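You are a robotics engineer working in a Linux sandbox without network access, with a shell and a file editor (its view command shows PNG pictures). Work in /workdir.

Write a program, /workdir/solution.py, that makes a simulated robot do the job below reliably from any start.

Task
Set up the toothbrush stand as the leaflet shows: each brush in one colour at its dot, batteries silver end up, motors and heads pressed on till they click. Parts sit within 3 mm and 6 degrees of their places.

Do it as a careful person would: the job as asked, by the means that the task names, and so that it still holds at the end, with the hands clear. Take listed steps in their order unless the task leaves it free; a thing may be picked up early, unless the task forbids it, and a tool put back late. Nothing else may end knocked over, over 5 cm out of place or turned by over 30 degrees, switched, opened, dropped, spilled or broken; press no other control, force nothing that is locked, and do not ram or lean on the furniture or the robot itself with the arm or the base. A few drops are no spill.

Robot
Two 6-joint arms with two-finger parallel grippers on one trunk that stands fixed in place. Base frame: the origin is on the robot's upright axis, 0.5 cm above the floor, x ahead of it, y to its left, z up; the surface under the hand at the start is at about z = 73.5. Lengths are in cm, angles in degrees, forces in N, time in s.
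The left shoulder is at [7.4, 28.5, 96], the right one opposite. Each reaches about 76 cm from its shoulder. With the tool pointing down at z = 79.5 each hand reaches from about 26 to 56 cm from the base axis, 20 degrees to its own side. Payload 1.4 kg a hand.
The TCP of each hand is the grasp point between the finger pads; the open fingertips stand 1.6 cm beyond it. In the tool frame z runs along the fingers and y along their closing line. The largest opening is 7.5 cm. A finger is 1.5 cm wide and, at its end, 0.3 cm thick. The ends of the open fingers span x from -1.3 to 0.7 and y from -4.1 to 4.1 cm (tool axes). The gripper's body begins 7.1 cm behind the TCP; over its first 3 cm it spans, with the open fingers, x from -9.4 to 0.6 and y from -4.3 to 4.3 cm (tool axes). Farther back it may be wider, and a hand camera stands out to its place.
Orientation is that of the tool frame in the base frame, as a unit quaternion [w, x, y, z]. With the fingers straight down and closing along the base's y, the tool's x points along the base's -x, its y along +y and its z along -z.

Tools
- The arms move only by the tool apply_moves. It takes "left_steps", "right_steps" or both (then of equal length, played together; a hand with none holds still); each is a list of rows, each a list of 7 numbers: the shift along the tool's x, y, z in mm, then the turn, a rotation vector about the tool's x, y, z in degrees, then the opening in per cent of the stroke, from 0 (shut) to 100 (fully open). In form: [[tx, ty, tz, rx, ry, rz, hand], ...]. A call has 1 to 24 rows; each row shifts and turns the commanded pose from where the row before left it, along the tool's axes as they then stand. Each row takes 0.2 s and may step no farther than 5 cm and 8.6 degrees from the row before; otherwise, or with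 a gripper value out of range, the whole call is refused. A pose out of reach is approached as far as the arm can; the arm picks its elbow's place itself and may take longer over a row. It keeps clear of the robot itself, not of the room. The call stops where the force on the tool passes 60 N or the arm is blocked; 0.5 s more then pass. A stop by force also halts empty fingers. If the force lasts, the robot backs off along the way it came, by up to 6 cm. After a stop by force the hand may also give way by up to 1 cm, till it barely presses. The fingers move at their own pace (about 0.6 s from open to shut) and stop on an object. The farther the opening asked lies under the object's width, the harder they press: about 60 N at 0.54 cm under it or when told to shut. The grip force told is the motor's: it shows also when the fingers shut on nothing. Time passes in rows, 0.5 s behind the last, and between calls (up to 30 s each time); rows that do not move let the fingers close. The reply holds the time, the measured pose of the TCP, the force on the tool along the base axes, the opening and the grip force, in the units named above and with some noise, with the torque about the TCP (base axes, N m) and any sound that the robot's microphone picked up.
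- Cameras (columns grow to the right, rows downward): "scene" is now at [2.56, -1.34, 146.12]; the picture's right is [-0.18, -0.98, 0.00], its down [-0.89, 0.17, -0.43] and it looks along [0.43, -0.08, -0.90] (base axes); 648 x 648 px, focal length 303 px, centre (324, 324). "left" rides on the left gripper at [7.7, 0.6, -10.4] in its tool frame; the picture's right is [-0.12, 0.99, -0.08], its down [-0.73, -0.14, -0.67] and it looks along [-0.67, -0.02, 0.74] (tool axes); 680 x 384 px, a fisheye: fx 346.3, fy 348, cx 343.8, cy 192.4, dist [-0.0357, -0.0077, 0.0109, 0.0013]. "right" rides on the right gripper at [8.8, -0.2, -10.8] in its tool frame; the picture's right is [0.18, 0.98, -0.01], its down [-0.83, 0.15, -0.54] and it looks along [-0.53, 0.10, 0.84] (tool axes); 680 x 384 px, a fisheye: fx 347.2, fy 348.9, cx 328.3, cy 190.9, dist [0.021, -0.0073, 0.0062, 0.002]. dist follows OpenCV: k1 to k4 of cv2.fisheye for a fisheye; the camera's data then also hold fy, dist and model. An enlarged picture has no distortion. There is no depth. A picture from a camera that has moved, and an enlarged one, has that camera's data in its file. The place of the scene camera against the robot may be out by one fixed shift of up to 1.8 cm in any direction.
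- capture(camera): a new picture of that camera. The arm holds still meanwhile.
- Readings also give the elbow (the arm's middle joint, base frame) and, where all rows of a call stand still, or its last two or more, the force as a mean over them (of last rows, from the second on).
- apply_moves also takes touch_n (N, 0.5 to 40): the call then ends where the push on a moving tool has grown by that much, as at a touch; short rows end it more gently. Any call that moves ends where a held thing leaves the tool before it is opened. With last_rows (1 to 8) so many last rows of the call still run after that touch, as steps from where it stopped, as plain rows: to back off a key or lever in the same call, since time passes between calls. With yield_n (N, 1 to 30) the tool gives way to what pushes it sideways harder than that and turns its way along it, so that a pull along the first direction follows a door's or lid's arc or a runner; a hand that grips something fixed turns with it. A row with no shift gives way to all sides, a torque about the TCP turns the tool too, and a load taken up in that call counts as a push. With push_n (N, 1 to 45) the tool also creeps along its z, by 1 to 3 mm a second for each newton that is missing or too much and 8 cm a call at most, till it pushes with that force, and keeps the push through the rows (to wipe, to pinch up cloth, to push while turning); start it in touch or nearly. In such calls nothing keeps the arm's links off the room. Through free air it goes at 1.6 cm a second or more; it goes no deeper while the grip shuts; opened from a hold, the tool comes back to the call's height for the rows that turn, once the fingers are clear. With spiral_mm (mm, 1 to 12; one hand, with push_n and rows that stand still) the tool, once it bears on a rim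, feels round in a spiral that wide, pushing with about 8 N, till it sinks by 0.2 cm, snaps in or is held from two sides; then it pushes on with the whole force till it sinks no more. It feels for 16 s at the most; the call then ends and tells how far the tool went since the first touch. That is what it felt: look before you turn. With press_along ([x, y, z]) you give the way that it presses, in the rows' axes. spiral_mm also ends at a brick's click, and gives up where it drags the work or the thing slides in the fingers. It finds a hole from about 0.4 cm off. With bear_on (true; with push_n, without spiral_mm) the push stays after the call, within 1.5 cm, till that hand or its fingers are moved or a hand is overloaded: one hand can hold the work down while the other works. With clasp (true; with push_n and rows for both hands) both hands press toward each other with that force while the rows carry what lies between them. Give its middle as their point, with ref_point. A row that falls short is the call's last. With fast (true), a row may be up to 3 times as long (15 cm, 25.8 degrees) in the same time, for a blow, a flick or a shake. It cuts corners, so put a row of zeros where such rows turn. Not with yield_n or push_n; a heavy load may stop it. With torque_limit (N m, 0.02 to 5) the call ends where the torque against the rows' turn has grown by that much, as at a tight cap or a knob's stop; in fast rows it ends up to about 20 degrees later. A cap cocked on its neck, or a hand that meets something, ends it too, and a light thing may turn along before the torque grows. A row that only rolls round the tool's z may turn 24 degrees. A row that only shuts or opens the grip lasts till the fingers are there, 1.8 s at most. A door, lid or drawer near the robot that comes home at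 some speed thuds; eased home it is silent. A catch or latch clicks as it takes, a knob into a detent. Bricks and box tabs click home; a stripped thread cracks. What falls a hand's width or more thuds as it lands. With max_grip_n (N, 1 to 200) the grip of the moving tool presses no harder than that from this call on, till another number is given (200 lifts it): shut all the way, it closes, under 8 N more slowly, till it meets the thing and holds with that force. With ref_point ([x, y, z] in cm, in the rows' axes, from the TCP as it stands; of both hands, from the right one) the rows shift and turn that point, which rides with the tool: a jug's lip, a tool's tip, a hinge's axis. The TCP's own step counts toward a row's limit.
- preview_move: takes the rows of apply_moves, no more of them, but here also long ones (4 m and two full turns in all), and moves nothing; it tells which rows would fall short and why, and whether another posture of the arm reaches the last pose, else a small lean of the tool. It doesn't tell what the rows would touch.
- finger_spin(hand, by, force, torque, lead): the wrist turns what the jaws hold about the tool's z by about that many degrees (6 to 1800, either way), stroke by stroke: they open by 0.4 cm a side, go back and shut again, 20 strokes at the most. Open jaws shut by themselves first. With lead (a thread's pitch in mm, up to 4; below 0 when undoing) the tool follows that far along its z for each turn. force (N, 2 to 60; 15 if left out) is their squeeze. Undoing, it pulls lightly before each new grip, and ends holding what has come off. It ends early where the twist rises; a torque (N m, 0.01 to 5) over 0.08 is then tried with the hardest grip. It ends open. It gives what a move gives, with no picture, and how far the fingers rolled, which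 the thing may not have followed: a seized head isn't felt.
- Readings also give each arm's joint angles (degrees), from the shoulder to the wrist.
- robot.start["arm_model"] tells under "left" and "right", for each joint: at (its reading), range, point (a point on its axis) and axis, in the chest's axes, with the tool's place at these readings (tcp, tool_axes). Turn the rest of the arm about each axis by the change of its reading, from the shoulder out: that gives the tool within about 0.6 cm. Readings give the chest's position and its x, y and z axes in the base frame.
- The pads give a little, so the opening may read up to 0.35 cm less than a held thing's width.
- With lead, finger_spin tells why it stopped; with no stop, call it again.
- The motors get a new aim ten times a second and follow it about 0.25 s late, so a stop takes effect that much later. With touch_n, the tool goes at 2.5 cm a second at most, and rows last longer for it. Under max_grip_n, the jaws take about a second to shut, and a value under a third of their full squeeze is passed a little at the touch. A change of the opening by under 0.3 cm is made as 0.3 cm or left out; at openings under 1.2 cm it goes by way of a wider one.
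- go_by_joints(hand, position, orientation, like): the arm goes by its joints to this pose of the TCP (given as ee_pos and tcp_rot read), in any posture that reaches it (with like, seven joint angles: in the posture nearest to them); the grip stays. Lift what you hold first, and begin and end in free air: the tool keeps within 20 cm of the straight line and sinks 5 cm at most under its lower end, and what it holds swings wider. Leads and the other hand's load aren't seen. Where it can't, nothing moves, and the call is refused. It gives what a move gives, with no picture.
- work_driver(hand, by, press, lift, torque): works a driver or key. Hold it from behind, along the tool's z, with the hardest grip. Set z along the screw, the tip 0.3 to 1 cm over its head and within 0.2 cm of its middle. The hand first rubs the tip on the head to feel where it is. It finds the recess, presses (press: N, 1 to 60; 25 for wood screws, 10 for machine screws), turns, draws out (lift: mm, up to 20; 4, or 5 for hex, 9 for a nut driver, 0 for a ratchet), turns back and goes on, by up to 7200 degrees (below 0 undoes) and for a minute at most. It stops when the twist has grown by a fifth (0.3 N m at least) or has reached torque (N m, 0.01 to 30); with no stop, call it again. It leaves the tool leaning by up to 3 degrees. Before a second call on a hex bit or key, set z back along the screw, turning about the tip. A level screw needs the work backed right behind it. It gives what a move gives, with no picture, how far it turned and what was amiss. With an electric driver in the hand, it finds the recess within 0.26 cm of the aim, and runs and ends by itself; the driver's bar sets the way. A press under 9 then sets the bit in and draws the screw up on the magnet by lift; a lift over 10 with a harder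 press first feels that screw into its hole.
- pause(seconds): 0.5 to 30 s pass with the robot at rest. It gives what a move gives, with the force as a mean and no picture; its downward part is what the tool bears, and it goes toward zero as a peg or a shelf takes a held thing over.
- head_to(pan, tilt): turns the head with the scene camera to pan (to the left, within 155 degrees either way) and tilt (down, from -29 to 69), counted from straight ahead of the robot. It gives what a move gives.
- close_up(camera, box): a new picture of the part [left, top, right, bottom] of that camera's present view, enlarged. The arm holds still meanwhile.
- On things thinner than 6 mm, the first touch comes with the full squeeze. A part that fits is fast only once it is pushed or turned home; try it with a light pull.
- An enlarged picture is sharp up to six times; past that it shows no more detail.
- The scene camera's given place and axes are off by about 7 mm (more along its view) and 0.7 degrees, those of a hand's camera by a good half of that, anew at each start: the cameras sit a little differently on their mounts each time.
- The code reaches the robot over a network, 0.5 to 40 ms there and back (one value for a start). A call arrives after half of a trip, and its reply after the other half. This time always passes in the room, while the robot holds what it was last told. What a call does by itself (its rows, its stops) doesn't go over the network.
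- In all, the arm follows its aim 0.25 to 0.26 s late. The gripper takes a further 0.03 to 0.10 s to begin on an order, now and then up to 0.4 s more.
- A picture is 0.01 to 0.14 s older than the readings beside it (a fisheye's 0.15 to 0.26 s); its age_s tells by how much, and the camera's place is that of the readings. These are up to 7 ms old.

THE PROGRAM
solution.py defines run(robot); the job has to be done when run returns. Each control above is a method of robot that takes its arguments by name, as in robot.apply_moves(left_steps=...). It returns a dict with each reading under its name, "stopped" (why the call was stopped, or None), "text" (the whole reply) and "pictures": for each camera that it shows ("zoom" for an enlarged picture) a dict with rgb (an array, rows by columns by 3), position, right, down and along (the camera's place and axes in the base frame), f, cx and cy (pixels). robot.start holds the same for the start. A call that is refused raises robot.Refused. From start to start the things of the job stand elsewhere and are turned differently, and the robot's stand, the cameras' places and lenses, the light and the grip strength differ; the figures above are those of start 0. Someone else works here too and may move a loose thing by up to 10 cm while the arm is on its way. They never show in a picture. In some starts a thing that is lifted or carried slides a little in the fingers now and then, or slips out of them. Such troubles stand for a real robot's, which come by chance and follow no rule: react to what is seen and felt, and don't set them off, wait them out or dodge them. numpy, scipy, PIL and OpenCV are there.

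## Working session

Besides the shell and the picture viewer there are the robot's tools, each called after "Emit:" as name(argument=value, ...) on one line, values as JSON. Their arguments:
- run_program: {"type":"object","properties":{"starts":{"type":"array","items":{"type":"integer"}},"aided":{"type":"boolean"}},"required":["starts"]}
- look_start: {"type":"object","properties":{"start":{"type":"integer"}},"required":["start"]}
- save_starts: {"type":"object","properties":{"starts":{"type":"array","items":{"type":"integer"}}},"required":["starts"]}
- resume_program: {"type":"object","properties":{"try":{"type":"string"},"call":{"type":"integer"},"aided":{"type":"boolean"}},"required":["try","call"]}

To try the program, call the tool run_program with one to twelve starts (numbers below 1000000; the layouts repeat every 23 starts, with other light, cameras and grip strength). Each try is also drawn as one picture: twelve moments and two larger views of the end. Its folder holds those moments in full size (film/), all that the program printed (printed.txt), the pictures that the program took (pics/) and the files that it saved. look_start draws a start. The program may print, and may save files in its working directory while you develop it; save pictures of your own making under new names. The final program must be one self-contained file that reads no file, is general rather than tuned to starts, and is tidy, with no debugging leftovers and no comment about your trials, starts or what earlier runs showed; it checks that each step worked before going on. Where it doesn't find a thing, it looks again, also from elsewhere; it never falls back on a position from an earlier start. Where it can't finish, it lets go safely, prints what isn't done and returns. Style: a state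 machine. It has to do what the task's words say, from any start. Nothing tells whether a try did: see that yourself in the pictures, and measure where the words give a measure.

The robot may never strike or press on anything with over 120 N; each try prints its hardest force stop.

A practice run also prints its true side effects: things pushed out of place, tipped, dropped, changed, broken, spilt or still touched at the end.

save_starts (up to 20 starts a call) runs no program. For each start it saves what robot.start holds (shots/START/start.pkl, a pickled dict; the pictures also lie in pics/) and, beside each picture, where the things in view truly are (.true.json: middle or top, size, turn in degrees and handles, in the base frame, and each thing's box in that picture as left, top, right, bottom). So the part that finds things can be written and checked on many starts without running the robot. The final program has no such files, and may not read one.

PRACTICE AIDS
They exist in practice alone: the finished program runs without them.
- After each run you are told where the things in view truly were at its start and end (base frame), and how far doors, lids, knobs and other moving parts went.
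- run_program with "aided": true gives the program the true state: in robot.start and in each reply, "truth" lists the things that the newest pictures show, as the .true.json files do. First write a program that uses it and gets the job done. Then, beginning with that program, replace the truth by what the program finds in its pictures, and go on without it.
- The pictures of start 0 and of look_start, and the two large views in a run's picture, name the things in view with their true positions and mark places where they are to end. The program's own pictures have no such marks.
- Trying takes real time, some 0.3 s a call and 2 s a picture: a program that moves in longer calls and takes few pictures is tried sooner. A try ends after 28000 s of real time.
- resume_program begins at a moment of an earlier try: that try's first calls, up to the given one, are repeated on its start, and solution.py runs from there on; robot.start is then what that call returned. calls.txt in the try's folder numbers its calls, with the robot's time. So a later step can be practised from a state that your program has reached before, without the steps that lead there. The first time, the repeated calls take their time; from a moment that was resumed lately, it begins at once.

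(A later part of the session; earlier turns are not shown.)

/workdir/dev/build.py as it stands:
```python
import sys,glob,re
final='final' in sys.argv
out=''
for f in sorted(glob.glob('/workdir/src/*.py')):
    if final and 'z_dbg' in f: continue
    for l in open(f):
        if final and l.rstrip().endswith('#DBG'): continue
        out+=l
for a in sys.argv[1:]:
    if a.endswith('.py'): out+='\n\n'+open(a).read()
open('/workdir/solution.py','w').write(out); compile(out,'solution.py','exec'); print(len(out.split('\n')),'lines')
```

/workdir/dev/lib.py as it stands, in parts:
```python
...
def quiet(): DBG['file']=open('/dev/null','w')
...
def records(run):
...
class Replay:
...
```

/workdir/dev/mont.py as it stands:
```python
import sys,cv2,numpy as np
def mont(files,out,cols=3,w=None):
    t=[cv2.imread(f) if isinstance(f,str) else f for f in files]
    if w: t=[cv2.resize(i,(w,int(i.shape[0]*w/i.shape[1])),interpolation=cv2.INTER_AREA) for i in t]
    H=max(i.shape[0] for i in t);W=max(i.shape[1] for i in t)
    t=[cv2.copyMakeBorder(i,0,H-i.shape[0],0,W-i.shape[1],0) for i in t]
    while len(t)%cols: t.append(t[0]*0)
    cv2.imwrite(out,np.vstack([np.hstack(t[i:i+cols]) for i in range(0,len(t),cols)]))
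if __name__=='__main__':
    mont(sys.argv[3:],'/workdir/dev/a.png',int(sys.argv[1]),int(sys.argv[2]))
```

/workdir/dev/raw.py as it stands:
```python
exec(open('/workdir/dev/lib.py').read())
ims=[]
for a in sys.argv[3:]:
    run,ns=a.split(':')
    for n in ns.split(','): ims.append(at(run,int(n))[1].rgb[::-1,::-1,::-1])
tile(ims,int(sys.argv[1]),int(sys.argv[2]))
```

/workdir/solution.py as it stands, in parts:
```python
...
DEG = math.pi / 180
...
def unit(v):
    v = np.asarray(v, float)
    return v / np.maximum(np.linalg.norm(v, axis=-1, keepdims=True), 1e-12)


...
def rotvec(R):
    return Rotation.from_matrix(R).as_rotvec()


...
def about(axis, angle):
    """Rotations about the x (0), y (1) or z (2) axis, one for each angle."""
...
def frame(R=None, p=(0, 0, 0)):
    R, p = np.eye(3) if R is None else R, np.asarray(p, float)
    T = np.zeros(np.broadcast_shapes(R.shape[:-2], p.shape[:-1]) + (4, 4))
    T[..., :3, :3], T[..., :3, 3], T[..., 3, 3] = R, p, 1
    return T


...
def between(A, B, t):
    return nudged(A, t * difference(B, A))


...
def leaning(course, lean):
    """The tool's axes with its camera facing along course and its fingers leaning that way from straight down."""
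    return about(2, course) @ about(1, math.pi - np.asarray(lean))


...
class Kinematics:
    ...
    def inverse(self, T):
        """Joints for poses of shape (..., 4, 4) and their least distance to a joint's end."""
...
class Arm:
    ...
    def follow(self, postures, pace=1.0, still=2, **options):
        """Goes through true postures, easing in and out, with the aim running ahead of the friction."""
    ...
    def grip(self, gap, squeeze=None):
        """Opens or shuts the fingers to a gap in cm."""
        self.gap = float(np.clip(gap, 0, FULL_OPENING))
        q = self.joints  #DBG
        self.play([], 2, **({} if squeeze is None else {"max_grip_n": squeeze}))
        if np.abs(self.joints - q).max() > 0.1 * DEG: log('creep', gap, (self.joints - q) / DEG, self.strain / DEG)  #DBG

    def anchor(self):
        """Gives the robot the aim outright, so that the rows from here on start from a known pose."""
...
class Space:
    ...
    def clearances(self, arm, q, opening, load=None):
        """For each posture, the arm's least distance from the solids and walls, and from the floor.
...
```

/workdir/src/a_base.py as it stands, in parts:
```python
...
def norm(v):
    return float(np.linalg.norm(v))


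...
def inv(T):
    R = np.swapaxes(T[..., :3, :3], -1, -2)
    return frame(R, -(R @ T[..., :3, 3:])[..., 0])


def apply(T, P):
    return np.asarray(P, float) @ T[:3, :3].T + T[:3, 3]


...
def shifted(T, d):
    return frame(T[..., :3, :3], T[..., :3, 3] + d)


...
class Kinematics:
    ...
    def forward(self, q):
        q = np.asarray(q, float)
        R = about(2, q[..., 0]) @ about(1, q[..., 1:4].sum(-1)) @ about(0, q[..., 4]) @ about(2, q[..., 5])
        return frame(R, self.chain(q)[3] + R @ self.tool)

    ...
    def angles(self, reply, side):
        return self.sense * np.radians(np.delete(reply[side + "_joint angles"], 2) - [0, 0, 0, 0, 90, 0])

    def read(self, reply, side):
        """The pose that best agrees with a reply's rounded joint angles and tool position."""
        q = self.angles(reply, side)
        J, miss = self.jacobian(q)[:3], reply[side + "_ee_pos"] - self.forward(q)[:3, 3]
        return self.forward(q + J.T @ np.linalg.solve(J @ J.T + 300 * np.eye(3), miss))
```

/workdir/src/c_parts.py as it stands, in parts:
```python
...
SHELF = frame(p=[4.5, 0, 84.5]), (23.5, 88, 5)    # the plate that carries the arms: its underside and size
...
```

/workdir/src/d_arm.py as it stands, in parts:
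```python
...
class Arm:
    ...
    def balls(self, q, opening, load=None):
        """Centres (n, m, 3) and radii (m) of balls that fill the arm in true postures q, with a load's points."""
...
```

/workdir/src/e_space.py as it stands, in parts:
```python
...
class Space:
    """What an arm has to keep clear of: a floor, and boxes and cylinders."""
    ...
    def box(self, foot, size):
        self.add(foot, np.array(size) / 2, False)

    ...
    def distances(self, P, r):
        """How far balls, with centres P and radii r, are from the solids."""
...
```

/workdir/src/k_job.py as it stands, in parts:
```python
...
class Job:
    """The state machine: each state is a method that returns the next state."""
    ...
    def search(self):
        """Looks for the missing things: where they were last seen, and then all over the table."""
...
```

```bash
cd /workdir && cat src/c_parts.py; cat > dev/t75.py <<'E'
exec(open('/workdir/dev/lib.py').read())
quiet()
for run in sorted(glob.glob('/workdir/runs/'+sys.argv[1])):
    job=Job(Replay(run))
    for side in ('left','right'):
        arm=job.arms[side=='right']; ok=[]
        for e in records(run):
            r=e['r']
            if not r or e['name']!='apply_moves' or side+'_steps' not in e['k']: continue
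            q=arm.kin.angles(r,side)
            sp=Space(0); sp.solids=[]; sp.box(SHELF[0],SHELF[1])
            c,rad=arm.balls(q[None],r[side+'_opening']); d=sp.distances(c[0],rad); i=d.argmin()
            if "robot's body" in r['text']:
                print(run[-8:],e['n'],side,len(e['k'][side+'_steps']),'%.2f'%d[i],i,apply(inv(arm.kin.forward(q)),c[0,i]),c[0,i],rad[i],re.findall(r'can: (.*?)\(|short by (.*?) degrees',r['text']))
            elif d[i]<2: ok.append((round(d[i],2),e['n'],i))
        print(run[-8:],side,'ok',[tuple(map(float,o)) for o in sorted(ok)[:6]])
E
python3 dev/t75.py '031_start[13]*' | cut -c1-200 | head -70
```

```text
# ------------------------------------------------------------------- parts

COLOURS = ("blue", "red", "green")
SOCKET_X = (-4.74, 0.987, 6.714)
BEAKER_X, TUBE_X, ROW_Y, DOT_Y, PLATE_TOP = -11.475, 12.146, 0.217, -3.278, 1.6
RINGS = [(x, 1.422, 1.975, 4.19) for x in SOCKET_X] + [(BEAKER_X, 2.518, 3.09, 2.765), (TUBE_X, 1.58, 2.074, 2.98)]
HOLDER_TOP = 0.8
TABLE = 73.5    # about where the table is; the stand tells it exactly


def corners(length, width, height):
    return np.array(list(itertools.product((-length / 2, length / 2), (-width / 2, width / 2), (0, height))))


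def stand_shapes(colours):
    rings = [Lathe([(outer, PLATE_TOP, "white"), (outer, top, "white"), (inner, top, "white"),
                    (inner, PLATE_TOP, "white")], frame(p=[x, ROW_Y, 0])) for x, inner, outer, top in RINGS]
    dots = [Lathe([(0.8, 0, c), (0, 0, c)], frame(p=[x, DOT_Y, PLATE_TOP + 0.08])) for x, c in zip(SOCKET_X, colours)]
    top = [(sx * (14.555 + d), sy * (4.463 + d), PLATE_TOP - h) for sx in (-1, 1) for sy in (-1, 1)
           for d, h in ((0.02, 0.001), (0.15, 0.04), (0.25, 0.13))]
    return rings + dots + [Hull(top, "white")]


class Stand(Body):
    """The stand: x runs from the beaker's ring to the tube's, and the dots lie toward -y."""

    def __init__(self, colours, pose, scale):
        super().__init__(stand_shapes(colours), pose, scale)
        self.colours = colours

    @property
    def pitch(self):
        """The step from one socket to the next."""
        return self.scale * (SOCKET_X[1] - SOCKET_X[0]) * self.pose[:3, 0]


def handle_shapes(c):
    return [Lathe([(0, 0, c), (1.25, 0, c), (1.36, 0.15, c), (1.36, 6.192, c), (1.07, 6.192, c), (1.07, 7.078, c),
                   (0.987, 7.2, c), (0.85, 7.2, c), (0.77, 3.2, c), (0, 3.2, c)])]


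def battery_shapes(c):
    return [Lathe([(0, 0, c), (0.68, 0, c), (0.724, 0.04, c), (0.724, 3.623, "silver"), (0.71, 4.917, "silver"),
                   (0.678, 4.957, "steel"), (0.28, 4.957, "silver"), (0.28, 5.02, "silver"), (0.254, 5.05, "steel"),
                   (0, 5.05, "steel")])]


def motor_shapes(c):
    return [Lathe([(0, 2.2, c), (1.15, 2.2, c), (1.22, 0, c), (1.34, 0, c), (1.36, 2.62, "white"), (1.36, 3.37, c),
                   (1.31, 4.1, c), (1.19, 4.75, c), (0.906, 5.585, c), (0.24, 5.585, "steel"), (0.24, 7.08, "steel"),
                   (0.16, 7.2, "steel"), (0, 7.2, "steel")])]


def head_shapes(c):
    return [Lathe([(0, 0, c), (0.728, 0, c), (0.712, 1.79, c), (0.356, 3.38, c), (0.327, 5.15, c)]),
            Lathe([(0, -0.3, "white"), (0.655, -0.3, "white"), (0.655, 0.3, "white"), (0.585, 0.3, "white"),
                   (0.585, 0.99, "white"), (0, 0.99, "white")], frame(about(0, 90 * DEG), [0, 0, 5.7]))]


def tube_shapes(c):
    rings = ((1.63, 1.585, 3.27), (1.87, 1.255, 6), (2.12, 0.67, 9), (2.33, 0.07, 11.6))
    return [Hull(np.vstack([oval(*ring, 24) for ring in rings]), c),
            Lathe([(0, 0, "white"), (1.39, 0, "white"), (1.51, 0.15, "white"), (1.505, 2.11, c), (1.57, 2.11, c),
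                   (1.6, 2.77, "white"), (1.598, 3.27, c), (1.3, 3.37, c)])]


def beaker_shapes(c):
    return [Lathe([(0, 0, c), (2.3, 0, c), (2.845, 8.5, c), (2.78, 8.6, c), (2.5, 8.6, c), (2.0, 0.4, c), (0, 0.4, c)])]


@dataclass(eq=False)
class Kind:
    """One sort of part, at the size that goes with a 30 cm stand; heights count from its foot."""
    name: str
    shapes: object
    tiers: tuple        # (from, to, radius) of the cylinders that enclose it
    patch: float        # the height of the middle of its own colour
    grips: tuple        # where it may be held: (height, width, cost, bearings of the hand or None for any)
    squeeze: float
    seat: float         # the height of its foot over the stand's underside, once it is home
    entry: float        # how far it travels from the mouth of its place until it is home
    period: int = 0     # the turn after which it looks the same again, or 0 if it is round
    drop: float = 0.0   # how far short of home the fingers have to let it go
    tight: float = 0.0  # how far short of home it stays until it is pressed and clicks
    pressing: tuple = ()    # where it is better held for that, if it has to be taken anew

    @property
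    def length(self):
        return self.tiers[-1][1]

    @property
    def radius(self):
        return self.tiers[0][2]


HANDLE = Kind("handle", handle_shapes, ((0, 6.2, 1.35), (6.2, 7.2, 1.07)), 3.5,
              ((5.0, 2.7, 0, None),), 30, 1.6, 2.6)
BATTERY = Kind("battery", battery_shapes, ((0, 5.05, 0.71),), 1.8,
               ((4.2, 1.44, 0, None),), 25, 4.95, 3.85, drop=1.35)
MOTOR = Kind("motor", motor_shapes, ((0, 4.6, 1.35), (4.6, 5.6, 1.15), (5.6, 7.2, 0.3)), 2.7,
             ((2.6, 2.7, 0, None),), 60, 7.79, 1.01, tight=0.2, pressing=((6.35, 0.48, 0, None),))
HEAD = Kind("head", head_shapes, ((0, 2.6, 0.72), (2.6, 5.0, 0.5), (5.0, 6.36, 0.85)), 2.0,
            ((5.7, 1.31, 0, (0, 180)), (5.7, 1.31, 0.5, (90, 270)), (1.4, 1.43, 4, None)), 60, 13.4, 1.6,
            period=360, tight=1.2)
TUBE = Kind("tube", tube_shapes, ((0, 2.1, 1.5), (2.1, 7.0, 1.95), (7.0, 11.6, 2.3)), 6.8,
            ((9.2, 1.6, 0, (0, 180)), (7.5, 4.2, 2.5, (90, 270)), (5.3, 3.6, 4, (90, 270))), 12, 1.6, 1.4, period=180)
BEAKER = Kind("beaker", beaker_shapes, ((0, 4.3, 2.55), (4.3, 8.6, 2.85)), 4.5,
              ((7.6, 5.69, 0, None),), 25, 1.6, 1.2)
STEPS = ((HANDLE,), (BATTERY,), (MOTOR,), (HEAD,), (TUBE, BEAKER))
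KINDS_OF = {**{c: (HANDLE, MOTOR, HEAD) for c in COLOURS}, "black": (BATTERY,), "teal": (TUBE,), "yellow": (BEAKER,)}


class Part(Body):
    """A part of the set. Its state is "missing", "loose", "held", "placed" (at its place) or "home"."""

    def __init__(self, kind, colour, pose=None, scale=1.0):
        super().__init__(kind.shapes(colour), pose, scale)
        self.kind, self.colour, self.state = kind, colour, "missing"
        self.socket, self.clicked = None, False
        self.sought = self.legs = self.presses = 0
        self.failures = []      # the tool's poses at the tries that went wrong

    def __str__(self):
        return self.kind.name if self.colour not in COLOURS else f"{self.colour} {self.kind.name}"

    @property
    def axis(self):
        return self.pose[:3, 2]

    @property
    def middle(self):
        return self.point(self.kind.length / 2 * UP)

    @property
    def upright(self):
        return self.axis[2] > 0.9

    def swung(self, angle, height=None):
        """Its pose when turned on the table about a spot on its axis, or else the one where it is held."""
        pivot = self.point((height or self.kind.grips[0][0]) * UP)
        return frame(about(2, angle), pivot) @ frame(p=-pivot) @ self.pose

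    def lost(self):
        """Notes that the part isn't where it was thought to be, and returns that trouble."""
        self.state, self.socket, self.clicked, self.sought = "missing", None, False, 0
        return Trouble(f"the {self} isn't where it was")

    def skin(self):
        """Points all over the part, in its own axes."""
        return self.scale * np.vstack([oval(r, r, h, 6 if r < 1 else 10) for low, high, r in self.kind.tiers
                                       for h in np.linspace(low, high, 2 + int((high - low) / 3))])


def finger_shapes(opening):
    tip = [(0.53, 0, 1.6), (0.53, 0.28, 1.6), (-0.7, 0, 1.6), (-0.7, 0.28, 1.6)]
    kink = [(0.5, 0, -0.92), (0.5, 0.73, -0.92), (-2.45, -0.03, -0.92), (-2.45, 0.44, -0.92)]
    root = [(0.65, 0.3, -5.4), (0.65, 2.43, -5.4), (-6.5, 0.53, -3.6), (-6.5, 1.2, -3.6), (-6.5, 0.3, -5.4)]
    return [Hull([(x, side * (opening / 2 + t), z) for x, t, z in piece], "robot")
            for side in (1, -1) for piece in (tip + kink, kink + root)]


def palm_shapes(opening):
    half = opening / 2 + 3.6
    outline = ((1.2, -5.0), (1.2, -10), (-9.5, -10), (-9.5, -3.3))
    return [Hull([(x, y, z) for x, z in outline for y in (-half, half)], "robot")]


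def rod(a, b, r):
    length = norm(b - a)
    return Lathe([(0, -r, "robot"), (r, -r, "robot"), (r, length + r, "robot"), (0, length + r, "robot")],
                 frame(turn_onto(UP, b - a), a))


SHELF = frame(p=[4.5, 0, 84.5]), (23.5, 88, 5)    # the plate that carries the arms: its underside and size
TRUNK = [Body([Hull(corners(*SHELF[1]), "robot")], SHELF[0]), Body([rod(89 * UP, 135 * UP, 3.5)], np.eye(4))]


def hand_balls(opening):
    """Balls (x, y, z, radius) in the tool's axes that fill the fingers, the gripper and its camera."""
    balls = []
    for z, back, front_t, back_t, count in ((1.45, -0.75, 0.3, 0.3, 3), (0.6, -1.4, 0.46, 0.36, 3),
                                            (-0.3, -2.0, 0.62, 0.42, 4), (-1.3, -3.0, 0.9, 0.6, 5),
                                            (-2.4, -4.7, 1.3, 0.9, 5), (-3.7, -6.5, 1.8, 1.3, 5),
                                            (-5.7, -9.4, 2.5, 3.3, 6)):
        for s in np.linspace(0, 1, count):
            r = (front_t + s * (back_t - front_t)) / 2
            x = (0.58 - front_t / 2) * (1 - s) + (back + back_t / 2) * s
            balls += [(x, side * (opening / 2 + r), z, r) for side in (1, -1)]
    balls += [(x, y, -8.6, 1.9) for x in (-0.9, -4.4, -7.9) for y in (-3.2, 0, 3.2)]
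    balls += [(-4.4, 0, -12, 3.3), (-4.4, 0, -16.6, 3.5), (1, 0, -13, 1.2), (3.5, 0, -13, 1.2), (6, 0, -13, 1.2)]
    return np.array(balls)
start161 left ok []
start161 244 right 13 2.38 41 [-0.32 -2.4  -3.7 ] [ 19.28 -21.34  83.25] 0.9 [('row 7 ', ''), ('', '0.6 cm and 0.0')]
start161 252 right 13 2.18 41 [-0.32 -2.6  -3.7 ] [ 19.08 -21.4   83.28] 0.9 [('row 7 ', ''), ('', '0.5 cm and 0.0')]
start161 304 right 13 2.40 31 [-0.07 -2.56 -2.4 ] [ 18.76 -20.94  82.77] 0.65 [('row 7 ', ''), ('', '0.4 cm and 0.0')]
start161 right ok []
start322 left ok []
start322 798 right 2 2.85 31 [-0.07 -3.42 -2.4 ] [ 18.64 -44.62  82.03] 0.65 [('row 1 ', ''), ('', '0.4 cm and 1.0')]
start322 806 right 13 2.55 21 [ 0.13 -3.22 -1.3 ] [ 18.6  -44.02  82.64] 0.45 [('row 8 ', ''), ('', '0.5 cm and 0.0')]
start322 861 right 13 2.62 31 [-0.07 -3.46 -2.4 ] [ 18.74 -44.5   82.44] 0.65 [('row 9 ', ''), ('', '0.3 cm and 0.0')]
start322 869 right 13 2.56 13 [ 0.27 -2.92 -0.3 ] [ 18.22 -43.41  82.41] 0.31 [('row 7 ', ''), ('', '0.9 cm and 0.0')]
start322 877 right 13 2.69 21 [ 0.13 -3.26 -1.3 ] [ 18.42 -44.1   82.24] 0.45 [('row 9 ', ''), ('', '0.5 cm and 0.0')]
start322 912 right 13 2.66 21 [ 0.13 -3.44 -1.3 ] [ 18.34 -44.11  82.2 ] 0.45 [('row 8 ', ''), ('', '0.4 cm and 0.0')]
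start322 920 right 13 2.54 21 [ 0.13 -3.3  -1.3 ] [ 18.04 -44.04  82.1 ] 0.45 [('row 9 ', ''), ('', '0.4 cm and 0.0')]
start322 928 right 13 2.70 21 [ 0.13 -3.3  -1.3 ] [ 18.1  -44.2   81.96] 0.45 [('row 9 ', ''), ('', '0.5 cm and 0.0')]
start322 936 right 13 2.76 13 [ 0.27 -3.29 -0.3 ] [ 18.27 -43.7   82.18] 0.31 [('row 7 ', ''), ('', '0.5 cm and 0.0')]
start322 944 right 13 2.41 21 [ 0.13 -2.85 -1.3 ] [ 18.83 -43.64  83.26] 0.45 [('row 7 ', ''), ('', '1.2 cm and 0.0')]
start322 952 right 13 2.35 13 [ 0.27 -2.71 -0.3 ] [ 18.34 -43.27  82.86] 0.31 [('row 6 ', ''), ('', '0.6 cm and 0.0')]
start322 960 right 13 2.31 13 [ 0.27 -2.5  -0.3 ] [ 18.32 -43.19  82.88] 0.31 [('row 6 ', ''), ('', '0.8 cm and 0.0')]
start322 968 right 13 2.29 13 [ 0.27 -2.71 -0.3 ] [ 18.1  -43.36  82.68] 0.31 [('row 6 ', ''), ('', '0.4 cm and 0.0')]
start322 976 right 13 2.27 13 [ 0.27 -2.5  -0.3 ] [ 18.4  -43.07  83.07] 0.31 [('row 6 ', ''), ('', '1.0 cm and 0.0')]
start322 984 right 12 2.37 13 [ 0.27 -3.1  -0.3 ] [ 18.19 -44.04  82.66] 0.31 [('row 6 ', ''), ('', '1.0 cm and 0.0')]
start322 990 right 12 2.38 13 [ 0.27 -3.1  -0.3 ] [ 18.31 -43.76  82.78] 0.31 [('row 6 ', ''), ('', '1.1 cm and 0.0')]
start322 996 right 12 2.25 7 [ 0.35 -2.86  0.6 ] [ 17.79 -43.04  82.55] 0.23 [('row 5 ', ''), ('', '0.5 cm and 0.0')]
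start322 1004 right 13 2.50 13 [ 0.27 -2.94 -0.3 ] [ 18.35 -43.5   82.64] 0.31 [('row 7 ', ''), ('', '0.9 cm and 0.0')]
start322 1012 right 13 2.30 7 [ 0.35 -2.67  0.6 ] [ 17.91 -42.97  82.58] 0.23 [('row 6 ', ''), ('', '0.8 cm and 0.0')]
start322 right ok []
start391 left ok []
start391 293 right 13 3.18 31 [-0.07 -1.96 -2.4 ] [ 19.31 -20.4   82.19] 0.65 [('row 8 ', ''), ('', '0.5 cm and 0.0')]
start391 301 right 13 2.46 41 [-0.32 -2.8  -3.7 ] [ 19.37 -21.73  83.24] 0.9 [('row 7 ', ''), ('', '0.9 cm and 0.0')]
start391 309 right 13 2.87 31 [-0.07 -2.19 -2.4 ] [ 19.2  -20.49  82.57] 0.65 [('row 7 ', ''), ('', '0.9 cm and 0.0')]
start391 317 right 13 2.77 41 [-0.32 -2.44 -3.7 ] [ 19.57 -21.5   82.95] 0.9 [('row 7 ', ''), ('', '0.7 cm and 0.0')]
start391 325 right 13 2.72 31 [-0.07 -2.19 -2.4 ] [ 18.98 -20.51  82.53] 0.65 [('row 7 ', ''), ('', '0.8 cm and 0.0')]
start391 333 right 13 2.92 41 [-0.32 -2.23 -3.7 ] [ 19.67 -21.26  82.81] 0.9 [('row 7 ', ''), ('', '0.5 cm and 0.0')]
start391 341 right 13 2.71 41 [-0.32 -2.44 -3.7 ] [ 19.46 -21.43  82.84] 0.9 [('row 7 ', ''), ('', '0.4 cm and 0.0')]
start391 859 right 2 3.01 31 [-0.07 -3.43 -2.4 ] [ 18.81 -44.71  81.97] 0.65 [('row 1 ', ''), ('', '0.4 cm and 1.0')]
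start391 867 right 13 2.55 21 [ 0.13 -3.23 -1.3 ] [ 18.6  -43.93  82.64] 0.45 [('row 8 ', ''), ('', '0.4 cm and 0.0')]
start391 917 right 13 2.48 31 [-0.07 -3.48 -2.4 ] [ 18.76 -44.61  82.73] 0.65 [('row 9 ', ''), ('', '0.5 cm and 0.0')]
start391 925 right 13 2.58 13 [ 0.27 -3.09 -0.3 ] [ 18.18 -43.74  82.35] 0.31 [('row 7 ', ''), ('', '0.8 cm and 0.0')]
start391 933 right 13 2.96 21 [ 0.13 -3.44 -1.3 ] [ 18.15 -44.41  81.69] 0.45 [('row 10 ', ''), ('', '0.3 cm and 0.0')]
start391 941 right 13 2.46 13 [ 0.27 -3.09 -0.3 ] [ 18.07 -43.75  82.41] 0.31 [('row 7 ', ''), ('', '0.8 cm and 0.0')]
start391 947 right 13 2.43 21 [ 0.13 -3.22 -1.3 ] [ 18.15 -44.07  82.34] 0.45 [('row 8 ', ''), ('', '0.6 cm and 0.0')]
start391 955 right 13 2.66 13 [ 0.27 -3.09 -0.3 ] [ 18.25 -43.63  82.31] 0.31 [('row 7 ', ''), ('', '0.8 cm and 0.0')]
start391 980 right 13 2.37 13 [ 0.27 -3.09 -0.3 ] [ 18.07 -43.64  82.53] 0.31 [('row 7 ', ''), ('', '1.0 cm and 0.0')]
start391 988 right 13 2.50 21 [ 0.13 -2.83 -1.3 ] [ 18.78 -43.64  82.98] 0.45 [('row 7 ', ''), ('', '0.9 cm and 0.0')]
start391 994 right 13 2.48 21 [ 0.13 -2.83 -1.3 ] [ 18.84 -43.58  83.12] 0.45 [('row 7 ', ''), ('', '1.1 cm and 0.0')]
start391 1002 right 13 2.68 21 [ 0.13 -3.22 -1.3 ] [ 18.78 -43.7   82.65] 0.45 [('row 7 ', ''), ('', '0.7 cm and 0.0')]
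start391 1010 right 13 2.53 31 [-0.07 -3.03 -2.4 ] [ 19.12 -43.61  83.13] 0.65 [('row 9 ', ''), ('', '0.5 cm and 0.0')]
start391 1018 right 13 2.62 21 [ 0.13 -2.83 -1.3 ] [ 18.71 -43.2   82.66] 0.45 [('row 7 ', ''), ('', '0.6 cm and 0.0')]
start391 1026 right 13 2.70 21 [ 0.13 -3.44 -1.3 ] [ 18.17 -43.94  82.01] 0.45 [('row 9 ', ''), ('', '0.4 cm and 0.0')]
start391 1036 right 11 2.63 13 [ 0.27 -3.3  -0.3 ] [ 18.41 -43.68  82.5 ] 0.31 [('row 5 ', ''), ('', '0.8 cm and 0.0')]
start391 1042 right 12 2.67 13 [ 0.27 -3.29 -0.3 ] [ 18.42 -43.64  82.46] 0.31 [('row 6 ', ''), ('', '0.8 cm and 0.0')]
start391 1050 right 13 2.63 13 [ 0.27 -3.3  -0.3 ] [ 18.38 -43.55  82.47] 0.31 [('row 7 ', ''), ('', '0.9 cm and 0.0')]
start391 1058 right 11 2.45 7 [ 0.35 -3.01  0.6 ] [ 17.64 -43.34  82.21] 0.23 [('row 5 ', ''), ('', '0.9 cm and 0.0')]
start391 right ok [(1.92, 349.0, 62.0)]
```

```bash
cd /workdir && cp solution.py dev/sol_031.py && cat > dev/probe.py <<'E'


def debug_run(robot):
    job = Job(robot); arm = job.arms[1]
    for a in job.arms: a.follow([a.rest]); a.anchor()
    arm.follow([arm.kin.inverse(frame(leaning(0, -20 * DEG), [31, -28, 86]))[0]]); arm.grip(4.0); arm.anchor()
    rng = np.random.default_rng(0); out = []
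    while len(out) < 700:
        if len(out) == 500 and arm.gap < 7: arm.grip(7.5)
        R = leaning(rng.uniform(-130, 130) * DEG, rng.uniform(-85, 85) * DEG) @ about(0, rng.choice([0, 1]) * rng.uniform(-35, 35) * DEG)
        p = np.array([rng.uniform(13, 20), rng.uniform(-52, -8), rng.uniform(75, 87)])
        way = unit([1, rng.choice([0, 0, -1]) * (p[1] < -38), 0])
        T = np.array([frame(R, p + s * way) for s in np.arange(20, -1, -1) * 0.4])
        q, room = arm.kin.inverse(T)
        sp = Space(0); sp.solids = []; sp.box(*SHELF)
        d = sp.clearances(arm, q, arm.gap)[0]
        n = int(np.cumprod(room > 3 * DEG).sum())
        if n < 5 or d[0] < 3.45 or d[n - 1] > 1.5: continue
        rows, aim = [], arm.aim
        for t in [between(aim, T[0], 0.5), *T[:n]]:
            step = inv(aim) @ t; aim = t
            rows.append([*(step[:3, 3] * 10), *(rotvec(step[:3, :3]) / DEG), 100 * arm.gap / 7.5])
        try: r = robot.preview_move(right_steps=np.array(rows).tolist())
        except robot.Refused as e: print(e); continue
        out.append((T[:n], arm.gap, r['text']))
        if len(out) < 4: print(r['text'][:500])
    pickle.dump(out, open('probe.pkl', 'wb'))
E
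python3 dev/build.py dev/probe.py
```

```text
2924 lines
```

Emit:
run_program(starts=[322], aided=true)

```text
start 322: the program ran to its end; ended at 24 s after 708 calls; force stops 0; side effects: none; picture: runs/032_start322/film.png
truly, at the start (base frame, cm): toothbrush stand middle [33.8, -5.4, 75.6], turned -109.0 degrees; blue brush handle middle [47.5, 28.9, 77.1], turned 120.0 degrees; battery middle [38.3, -50.2, 76.0], turned -131.0 degrees; red brush handle middle [52.0, 5.9, 77.1], turned 112.0 degrees; green brush handle middle [41.7, -16.5, 77.1], turned -5.0 degrees; battery middle [47.4, -22.7, 76.0], turned 65.0 degrees; yellow rinsing beaker middle [43.5, -8.9, 77.8], turned -58.0 degrees; teal toothpaste tube middle [17.2, -40.7, 79.3], turned 78.0 degrees; blue brush motor middle [38.6, 14.8, 74.9], turned -135.0 degrees; blue brush head middle [46.2, -37.3, 77.5], turned -124.0 degrees; red brush motor middle [49.2, 15.0, 74.9], turned 119.0 degrees; red brush head middle [44.5, -41.7, 77.5], turned -100.0 degrees; green brush motor middle [54.8, 34.0, 74.9], turned -144.0 degrees; green brush head middle [40.9, -43.4, 77.5], turned -117.0 degrees; spares holder middle [42.3, -39.0, 74.6], turned -120.0 degrees
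truly, at the end (base frame, cm): toothbrush stand middle [33.8, -5.4, 75.6], turned -109.0 degrees; blue brush handle middle [47.5, 28.9, 77.1], turned 120.0 degrees; battery middle [38.3, -50.2, 76.0], turned -131.0 degrees; red brush handle middle [52.0, 5.9, 77.1], turned 112.0 degrees; battery middle [18.4, -17.0, 76.0], turned 155.0 degrees; green brush handle middle [41.7, -16.5, 77.1], turned -5.0 degrees; battery middle [47.4, -22.7, 76.0], turned 65.0 degrees; yellow rinsing beaker middle [43.5, -8.9, 77.8], turned -58.0 degrees; teal toothpaste tube middle [17.2, -40.7, 79.3], turned 78.0 degrees; blue brush motor middle [38.6, 14.8, 74.9], turned -135.0 degrees; blue brush head middle [46.2, -37.3, 77.5], turned -124.0 degrees; red brush motor middle [49.2, 15.0, 74.9], turned 119.0 degrees; red brush head middle [44.5, -41.7, 77.5], turned -100.0 degrees; green brush motor middle [54.8, 34.0, 74.9], turned -144.0 degrees; green brush head middle [40.9, -43.4, 77.5], turned -117.0 degrees; spares holder middle [42.3, -39.0, 74.6], turned -120.0 degrees
right hand would fall short: row 16, 17, 18, 19, 20, 21, 22 (row 16: the arm would meet the robot's body; short by 0.5 cm and 0.0 degrees; no clear posture reaches the last pose from here; it does with the tool turned by [-12.0, 0.0, 9.0] degrees about the base axes)
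every row is in reach
right hand would fall short: row 19, 20, 21, 22 (row 19: the arm would meet the robot's body; short by 0.6 cm and 0.0 degrees; no clear posture reaches the last pose from here)
```

```bash
cd /workdir && python3 dev/build.py && cat > dev/t76.py <<'E'
exec(open('/workdir/dev/lib.py').read())
quiet()
run='/workdir/runs/032_start322'
job=Job(Replay(run)); arm=job.arms[1]
out=pickle.load(open(run+'/probe.pkl','rb'))
sp=Space(0); sp.solids=[]; sp.box(*SHELF)
FAR=9
B=[];OK=[]
import collections; why=collections.Counter()
for T,gap,text in out:
    m=re.search(r'\(row (\d+): (.*?); short by ([\d.]+) cm and ([\d.]+)',text)
    why[m and m[2]]+=1
    if not m: OK.append((T[-1],gap)); continue
    if 'body' not in m[2]: continue
    i=int(m[1])-2
    if i<1: why['early']+=1; continue
    way=unit(T[0][:3,3]-T[1][:3,3])
    B.append((shifted(T[i],float(m[3])*way),gap,float(m[3])))
print(why)
pickle.dump((B,OK),open('/workdir/dev/bound.pkl','wb'))
sp=Space(0); sp.solids=[]; sp.box(*SHELF)
res=collections.defaultdict(list)
for T,gap,s in B:
    q=arm.kin.inverse(T)[0]; c,rad=arm.balls(q[None],gap); d=sp.distances(c[0],rad); i=d.argmin()
    res[tuple(np.round(np.abs(apply(inv(T),c[0,i]))*[1,0,1]*np.sign(apply(inv(T),c[0,i])),0).tolist()) if i<len(rad)-7 else i].append(d[i])
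for k,v in res.items(): print(k,len(v),np.percentile(v,[0,10,50,90,100]))
print(np.percentile([s for _,_,s in B],[0,50,100]))
print('ok',np.sort([sp.clearances(arm,arm.kin.inverse(T)[0][None],g)[0][0] for T,g in OK]))
E
python3 dev/t76.py
```

```text
2895 linesTraceback (most recent call last):
  File "/workdir/dev/t76.py", line 4, in <module>
    job=Job(Replay(run)); arm=job.arms[1]
            ~~~~~~^^^^^
  File "<string>", line 27, in __init__
  File "<string>", line 15, in records
FileNotFoundError: [Errno 2] No such file or directory: '/workdir/runs/032_start322/rec.pkl'
```

```bash
cd /workdir && sed -i "s#job=Job(Replay(run))#job=Job(Replay('/workdir/runs/031_start322'))#" dev/t76.py && python3 dev/t76.py
```

```text
Counter({"the arm would meet the robot's body": 532, None: 168})
(9.0, -0.0, -12.0) 43 [-2. -1.  0.  2.  3.]
(-8.0, 0.0, -6.0) 10 [-2.  -1.1 -1.  -0.9  0. ]
(-3.0, 0.0, -2.0) 1 [0. 0. 0. 0. 0.]
(0.0, 0.0, 1.0) 152 [-1.  0.  0.  1.  4.]
(-1.0, 0.0, -6.0) 70 [-1.  0.  0.  2.  3.]
(0.0, 0.0, -0.0) 41 [0. 0. 1. 3. 3.]
(0.0, -0.0, -1.0) 26 [0.  0.  1.  2.5 3. ]
(-0.0, -0.0, -2.0) 35 [-1.  0.  0.  2.  3.]
(-1.0, 0.0, -9.0) 57 [-1.  0.  0.  2.  3.]
(-4.0, 0.0, -6.0) 9 [-1.  -1.   0.   0.2  1. ]
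(-0.0, 0.0, -4.0) 44 [-1.  0.  0.  2.  3.]
(-2.0, -0.0, -0.0) 1 [0. 0. 0. 0. 0.]
(-2.0, 0.0, -6.0) 10 [-1.  -1.   0.   1.1  2. ]
(-1.0, 0.0, 1.0) 4 [-1.  -0.7  0.   0.   0. ]
(6.0, 0.0, -13.0) 3 [0. 0. 0. 0. 0.]
81 1 [-1. -1. -1. -1. -1.]
(-6.0, -0.0, -6.0) 6 [-1.  -1.  -1.  -0.5  0. ]
(-5.0, 0.0, -6.0) 7 [-1.  -0.4  0.   0.   0. ]
(-2.0, 0.0, -4.0) 2 [0. 0. 0. 0. 0.]
(1.0, 0.0, -13.0) 1 [0. 0. 0. 0. 0.]
(-2.0, 0.0, -1.0) 1 [0. 0. 0. 0. 0.]
(-4.0, -0.0, -9.0) 2 [0. 0. 0. 0. 0.]
83 1 [1. 1. 1. 1. 1.]
(-4.0, 0.0, -17.0) 2 [0. 0. 0. 0. 0.]
(-2.0, 0.0, -2.0) 1 [0. 0. 0. 0. 0.]
(-1.0, 0.0, -0.0) 1 [0. 0. 0. 0. 0.]
(-4.0, -0.0, -4.0) 1 [0. 0. 0. 0. 0.]
[0.3 0.5 0.8]
ok [-2.   -2.   -2.   -2.   -2.   -2.   -2.   -2.   -2.   -1.42 -1.   -1.   -1.   -1.   -1.   -1.   -1.   -1.   -1.   -1.   -1.   -1.   -1.   -1.   -1.   -1.   -1.   -1.   -1.   -1.   -1.   -1.   -1.
 -1.   -1.   -0.34 -0.3  -0.05  0.    0.    0.    0.    0.    0.    0.    0.    0.    0.    0.    0.    0.    0.    0.    0.    0.    0.    0.    0.    0.    0.    0.    0.    0.    0.    0.    0.
  0.    0.    0.    0.    0.    0.    0.    0.    0.    0.    0.    0.    0.    0.    0.    0.    0.    0.    0.    0.    0.    0.    0.    0.    0.    0.    0.    0.    0.    0.    0.    0.    0.
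  0.    0.    0.    0.    0.    0.    0.    0.    0.    0.    0.    0.    0.    0.    0.    0.    0.    0.    0.    0.    0.    0.    0.    0.    0.    0.    0.    0.    0.    0.    0.    0.    0.
  0.26  0.63  1.    1.    1.    1.    1.    1.    1.    1.    1.    1.    1.    1.    1.    1.    1.    1.    1.    1.    1.    1.    1.    1.    1.    1.    1.    1.    1.    1.    1.    1.    1.
  1.    1.    1.  ]
```

```bash
cd /workdir && cat > dev/t77.py <<'E'
exec(open('/workdir/dev/lib.py').read())
quiet()
job=Job(Replay('/workdir/runs/031_start322')); arm=job.arms[1]
B,OK=pickle.load(open('/workdir/dev/bound.pkl','rb')); FAR=9.0
sp=Space(0); sp.solids=[]; sp.box(*SHELF)
rows=[]
for T,gap,s in B:
    q=arm.kin.inverse(T)[0]; c,rad=arm.balls(q[None],gap); d=sp.distances(c[0],rad); i=d.argmin()
    k=(c[0,:,0]-rad).argmin()
    rows.append((d[i],*c[0,i],*T[:3,3],c[0,k,0]-rad[k],c[0,k,1],c[0,k,2],gap))
R=np.array(rows); print(np.histogram(R[:,0],np.arange(-3,5,.5)))
for r in R[np.argsort(-R[:,0])][:70:2]: print(r)
E
python3 dev/t77.py
```

```text
(array([  1,   2,   9,  31,  56,  71, 120,  63,  51,  45,  38,  17,  17,   8,   3]), array([-3. , -2.5, -2. , -1.5, -1. , -0.5,  0. ,  0.5,  1. ,  1.5,  2. ,  2.5,  3. ,  3.5,  4. ,  4.5]))
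[  4.22  19.45 -12.98  80.83  19.51 -17.2   78.12  16.23 -14.56  78.97   7.5 ]
[  4.16  19.06  -7.79  80.85  18.42 -11.5   78.57  16.01 -21.14 105.47   7.5 ]
[  3.71  20.29 -13.61  81.62  18.61 -19.61  79.46  14.59 -18.88 105.16   4.  ]
[  3.65  19.39 -35.65  81.57  19.74 -31.36  79.    16.44 -34.09  79.32   7.5 ]
[  3.55  20.31 -36.25  80.86  21.53 -43.53  75.33  14.93 -29.56 109.53   7.5 ]
[  3.53  21.88 -15.43  89.43  20.08 -22.17  76.6   12.1  -14.89 102.53   4.  ]
[  3.47  18.64 -30.95  81.39  18.71 -33.72  81.25  16.48 -32.48  80.23   4.  ]
[  3.3   20.56 -42.25  92.75  17.47 -44.17  78.61  15.12 -42.91  77.9    4.  ]
[  3.26  18.78 -30.33  81.79  19.11 -32.98  81.    16.62 -31.85  80.62   4.  ]
[  3.2   21.55 -33.48  89.08  15.29 -37.72  76.59  12.61 -37.01  76.47   4.  ]
[  3.16  21.01 -38.8   91.74  17.42 -32.27  79.18  15.13 -33.47  78.25   4.  ]
[  3.14  19.29 -15.96  82.23  19.07 -13.66  79.5   13.65 -24.4  109.56   4.  ]
[  3.12  18.09 -33.64  81.6   19.52 -37.44  81.22  16.53 -34.39  80.87   7.5 ]
[  3.02  19.09 -29.49  82.17  18.61 -32.53  80.36  13.6  -28.78 110.49   4.  ]
[  2.97  21.32 -22.15  89.8   17.71 -17.76  76.35  13.79 -19.55  76.     7.5 ]
[  2.88  17.78 -41.31  80.66  19.65 -48.03  77.61  15.35 -47.36  77.41   7.5 ]
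[  2.86  18.97 -40.03  81.42  19.17 -33.51  80.42  15.27 -41.92 103.15   4.  ]
[  2.85  18.29 -42.5   81.65  17.37 -45.63  80.19  15.07 -44.15  79.88   4.  ]
[  2.81  19.58  -9.39  93.1   17.61  -9.18  78.63  13.6  -18.93 106.32   7.5 ]
[  2.73  18.81 -26.49  82.61  18.58 -24.67  80.53  15.45 -27.28 108.84   4.  ]
[  2.64  19.25 -19.54  82.03  18.1  -24.94  78.43  13.8  -22.16 108.46   4.  ]
[  2.55  17.96 -29.55  82.21  19.63 -25.85  81.81  15.81 -31.29 108.69   7.5 ]
[  2.52  19.46 -14.55  83.33  20.15 -11.62  78.2   13.34 -23.59 109.49   7.5 ]
[  2.45  17.96 -23.75  82.34  18.03 -21.55  81.54  14.07 -25.56 109.61   4.  ]
[  2.37  18.08 -25.1   82.55  18.84 -26.98  81.37  13.85 -27.96 110.24   4.  ]
[  2.34  18.67 -19.45  81.02  19.11 -11.46  76.45  15.92 -27.49 108.44   4.  ]
[  2.31  17.37 -20.82  82.22  18.08 -18.59  82.28  15.91 -24.33 107.51   4.  ]
[  2.28  20.6  -23.22  89.99  15.49 -16.76  77.93  12.98 -17.79  77.42   4.  ]
[  2.25  18.85 -16.05  83.23  20.57 -13.23  79.45  13.02 -25.4  110.31   7.5 ]
[  2.23  19.94 -10.94  82.64  18.29 -18.43  77.52  12.77 -16.46 104.35   4.  ]
[  2.19  20.02 -41.64  82.9   20.11 -47.25  75.58  13.62 -32.51 110.34   4.  ]
[  2.18  17.54 -34.76  82.47  18.73 -32.75  82.42  16.63 -34.5   82.16   4.  ]
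[  2.13  18.33 -31.07  82.97  18.74 -32.91  80.94  12.87 -30.35 111.     4.  ]
[  2.12  20.27 -32.45  84.8   24.31 -37.19  77.99   6.37 -29.19 113.38   4.  ]
[  2.11  20.04  -9.07  83.2   22.09 -16.84  78.69  10.69 -16.53 106.4    7.5 ]
```

```bash
cd /workdir && cat > dev/t78.py <<'E'
import pickle,numpy as np
from scipy.optimize import least_squares
np.set_printoptions(precision=2,suppress=True,linewidth=200)
B,OK=pickle.load(open('/workdir/dev/bound.pkl','rb'))
T=np.array([b[0] for b in B]); gap=np.array([b[1] for b in B]); TO=np.array([b[0] for b in OK])
def dist(x,T):
    S=x[4:].reshape(-1,4); P=S[:,:3]@np.swapaxes(T[:,:3,:3],1,2)+T[:,None,:3,3]
    d=np.stack([P[...,0]-x[0],np.abs(P[...,1])-x[1],np.maximum(x[2]-P[...,2],P[...,2]-x[3])],-1)
    return np.linalg.norm(np.maximum(d,0),axis=-1)+np.minimum(d.max(-1),0)-S[:,3]
def res(x): return np.r_[dist(x,T).min(1),np.minimum(dist(x,TO).min(1)+.3,0),0.05*(x[:4]-[16.25,44,84.5,89.5])]
rng=np.random.default_rng(0); best=np.array([16.25,44,84.5,89.5,0,0,-2,3])
for K in range(1,8):
    c=[]
    for t in range(8):
        x0=best if K==1 else np.r_[best,rng.uniform([-8,-3,-18],[9,3,1]),1]
        if K>1: x0[-1]+=np.percentile(dist(x0,T)[:,-1],8)
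        r=least_squares(res,x0,loss='soft_l1',f_scale=.2,max_nfev=60); c.append((r.cost,r.x))
    cost,best=min(c,key=lambda a:a[0]); r=res(best)
    print(K,'%.1f'%cost,np.percentile(np.abs(r[:len(T)]),[50,90,99]),best[:4],best[4:].reshape(-1,4).round(1).tolist(),np.bincount(dist(best,T).argmin(1)))
E
python3 dev/t78.py
```

```text
1 65.8 [0.66 1.46 2.23] [16.51 43.49 80.37 85.27] [[-1.4, -0.0, -3.3, 4.7]] [532]
2 48.1 [0.36 1.43 2.06] [17.06 43.44 80.08 85.3 ] [[-0.9, -0.0, -0.4, 2.6], [-1.9, -0.0, -5.7, 4.4]] [286 246]
3 43.2 [0.33 1.41 2.02] [16.96 43.39 80.14 85.32] [[-1.0, 0.1, -0.4, 2.6], [-1.8, 0.0, -5.8, 4.5], [3.1, -6.5, 0.5, -1.9]] [248 231  53]
4 41.1 [0.32 1.36 1.77] [16.97 43.39 80.13 85.27] [[-1.0, 0.1, -0.4, 2.6], [-1.9, 0.1, -5.7, 4.5], [3.0, -6.5, 0.5, -1.9], [2.2, -5.5, -10.3, -0.0]] [248 210  53  21]
5 36.8 [0.33 1.11 1.85] [21.08 47.05 77.13 88.24] [[-0.8, 0.1, -0.7, -1.4], [-2.2, -0.0, -6.0, 0.2], [2.4, -6.4, 0.2, -4.9], [1.6, -4.1, -9.7, -2.8], [4.5, 8.8, -3.3, -4.9]] [250 156  54  26  46]
6 34.0 [0.3  1.06 1.86] [21.23 47.23 77.08 88.33] [[-0.9, 0.1, -0.6, -1.6], [-2.3, -0.0, -6.0, 0.1], [2.3, -6.8, 0.2, -5.0], [1.5, -4.0, -9.8, -2.9], [4.6, 8.8, -3.3, -4.9], [6.7, 2.6, 1.9, -5.1]] [219 154  50  26  47  36]
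7 31.8 [0.27 1.02 1.8 ] [21.78 47.83 76.47 88.96] [[-0.8, 0.1, -0.6, -2.2], [-2.6, -0.2, -6.1, -0.5], [2.3, -6.8, 0.2, -5.6], [1.5, -4.1, -9.8, -3.5], [4.7, 10.6, -2.8, -5.5], [6.7, 2.8, 1.9, -5.7], [0.3, 2.8, -5.2, -3.6]] [216 108  51  26  47  35  49]
```

```bash
cd /workdir && cat > dev/t79.py <<'E'
exec(open('/workdir/dev/lib.py').read())
from scipy.optimize import least_squares
quiet()
job=Job(Replay('/workdir/runs/031_start322')); arm=job.arms[1]
B,OK=pickle.load(open('/workdir/dev/bound.pkl','rb'))
for name,g in (('real',lambda g:g),('open',lambda g:7.5),('shut',lambda g:0)):
    cs=[arm.balls(arm.kin.inverse(T)[0][None],g(gap)) for T,gap,s in B]; P=np.array([c[0][0] for c in cs]); rad=cs[0][1]
    def dist(x):
        d=np.stack([P[...,0]-x[0],np.abs(P[...,1])-x[1],np.maximum(x[2]-P[...,2],P[...,2]-x[3])],-1)
        return np.linalg.norm(np.maximum(d,0),axis=-1)+np.minimum(d.max(-1),0)-rad-x[4]
    for x0 in ([16,44,84,89,1.],[16,44,80,85,1.]):
        r=least_squares(lambda x:dist(x).min(1),x0,loss='soft_l1',f_scale=.2); print(name,r.x,r.cost,np.percentile(r.fun,[1,10,50,90,99]))
E
python3 dev/t79.py; python3 dev/raw.py 3 420 031_start322:795,794,793 2>&1 | tail -1; ls runs/031_start322/pics | head -30 | tr '\n' ' '
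```

```text
real [16.24 43.29 79.3  85.42  0.25] 13.957917264446044 [-0.93 -0.61  0.02  0.24  0.51]
real [16.24 43.29 79.3  85.41  0.26] 13.95790265165347 [-0.94 -0.61  0.02  0.24  0.51]
open [18.64 46.48 76.64 87.9  -2.98] 50.97196595071279 [-1.64 -0.95  0.01  0.89  1.23]
open [19.2  47.06 75.8  88.49 -3.57] 51.05521432247851 [-1.61 -0.93 -0.    0.92  1.26]
shut [ 33.86  60.64  62.77 104.28 -16.48] 65.9157774555221 [-2.01 -1.34  0.01  1.26  2.23]
shut [26.57 53.17 72.17 93.78 -8.61] 63.291104596504944 [-2.25 -1.44  0.02  1.05  1.89]
FileNotFoundError: [Errno 2] No such file or directory: '/workdir/runs/031_start322/ck/v_794.pkl'
000_left.json 000_left.png 000_right.json 000_right.png 000_scene.json 000_scene.png 007_left.json 007_left.png 010_left.json 010_left.png 012_left.json 012_left.png 015_left.json 015_left.png 017_left.json 017_left.png 020_left.json 020_left.png 022_left.json 022_left.png 025_left.json 025_left.png 029_left.json 029_left.png 032_right.json 032_right.png 034_right.json 034_right.png 037_right.json 037_right.png 
```

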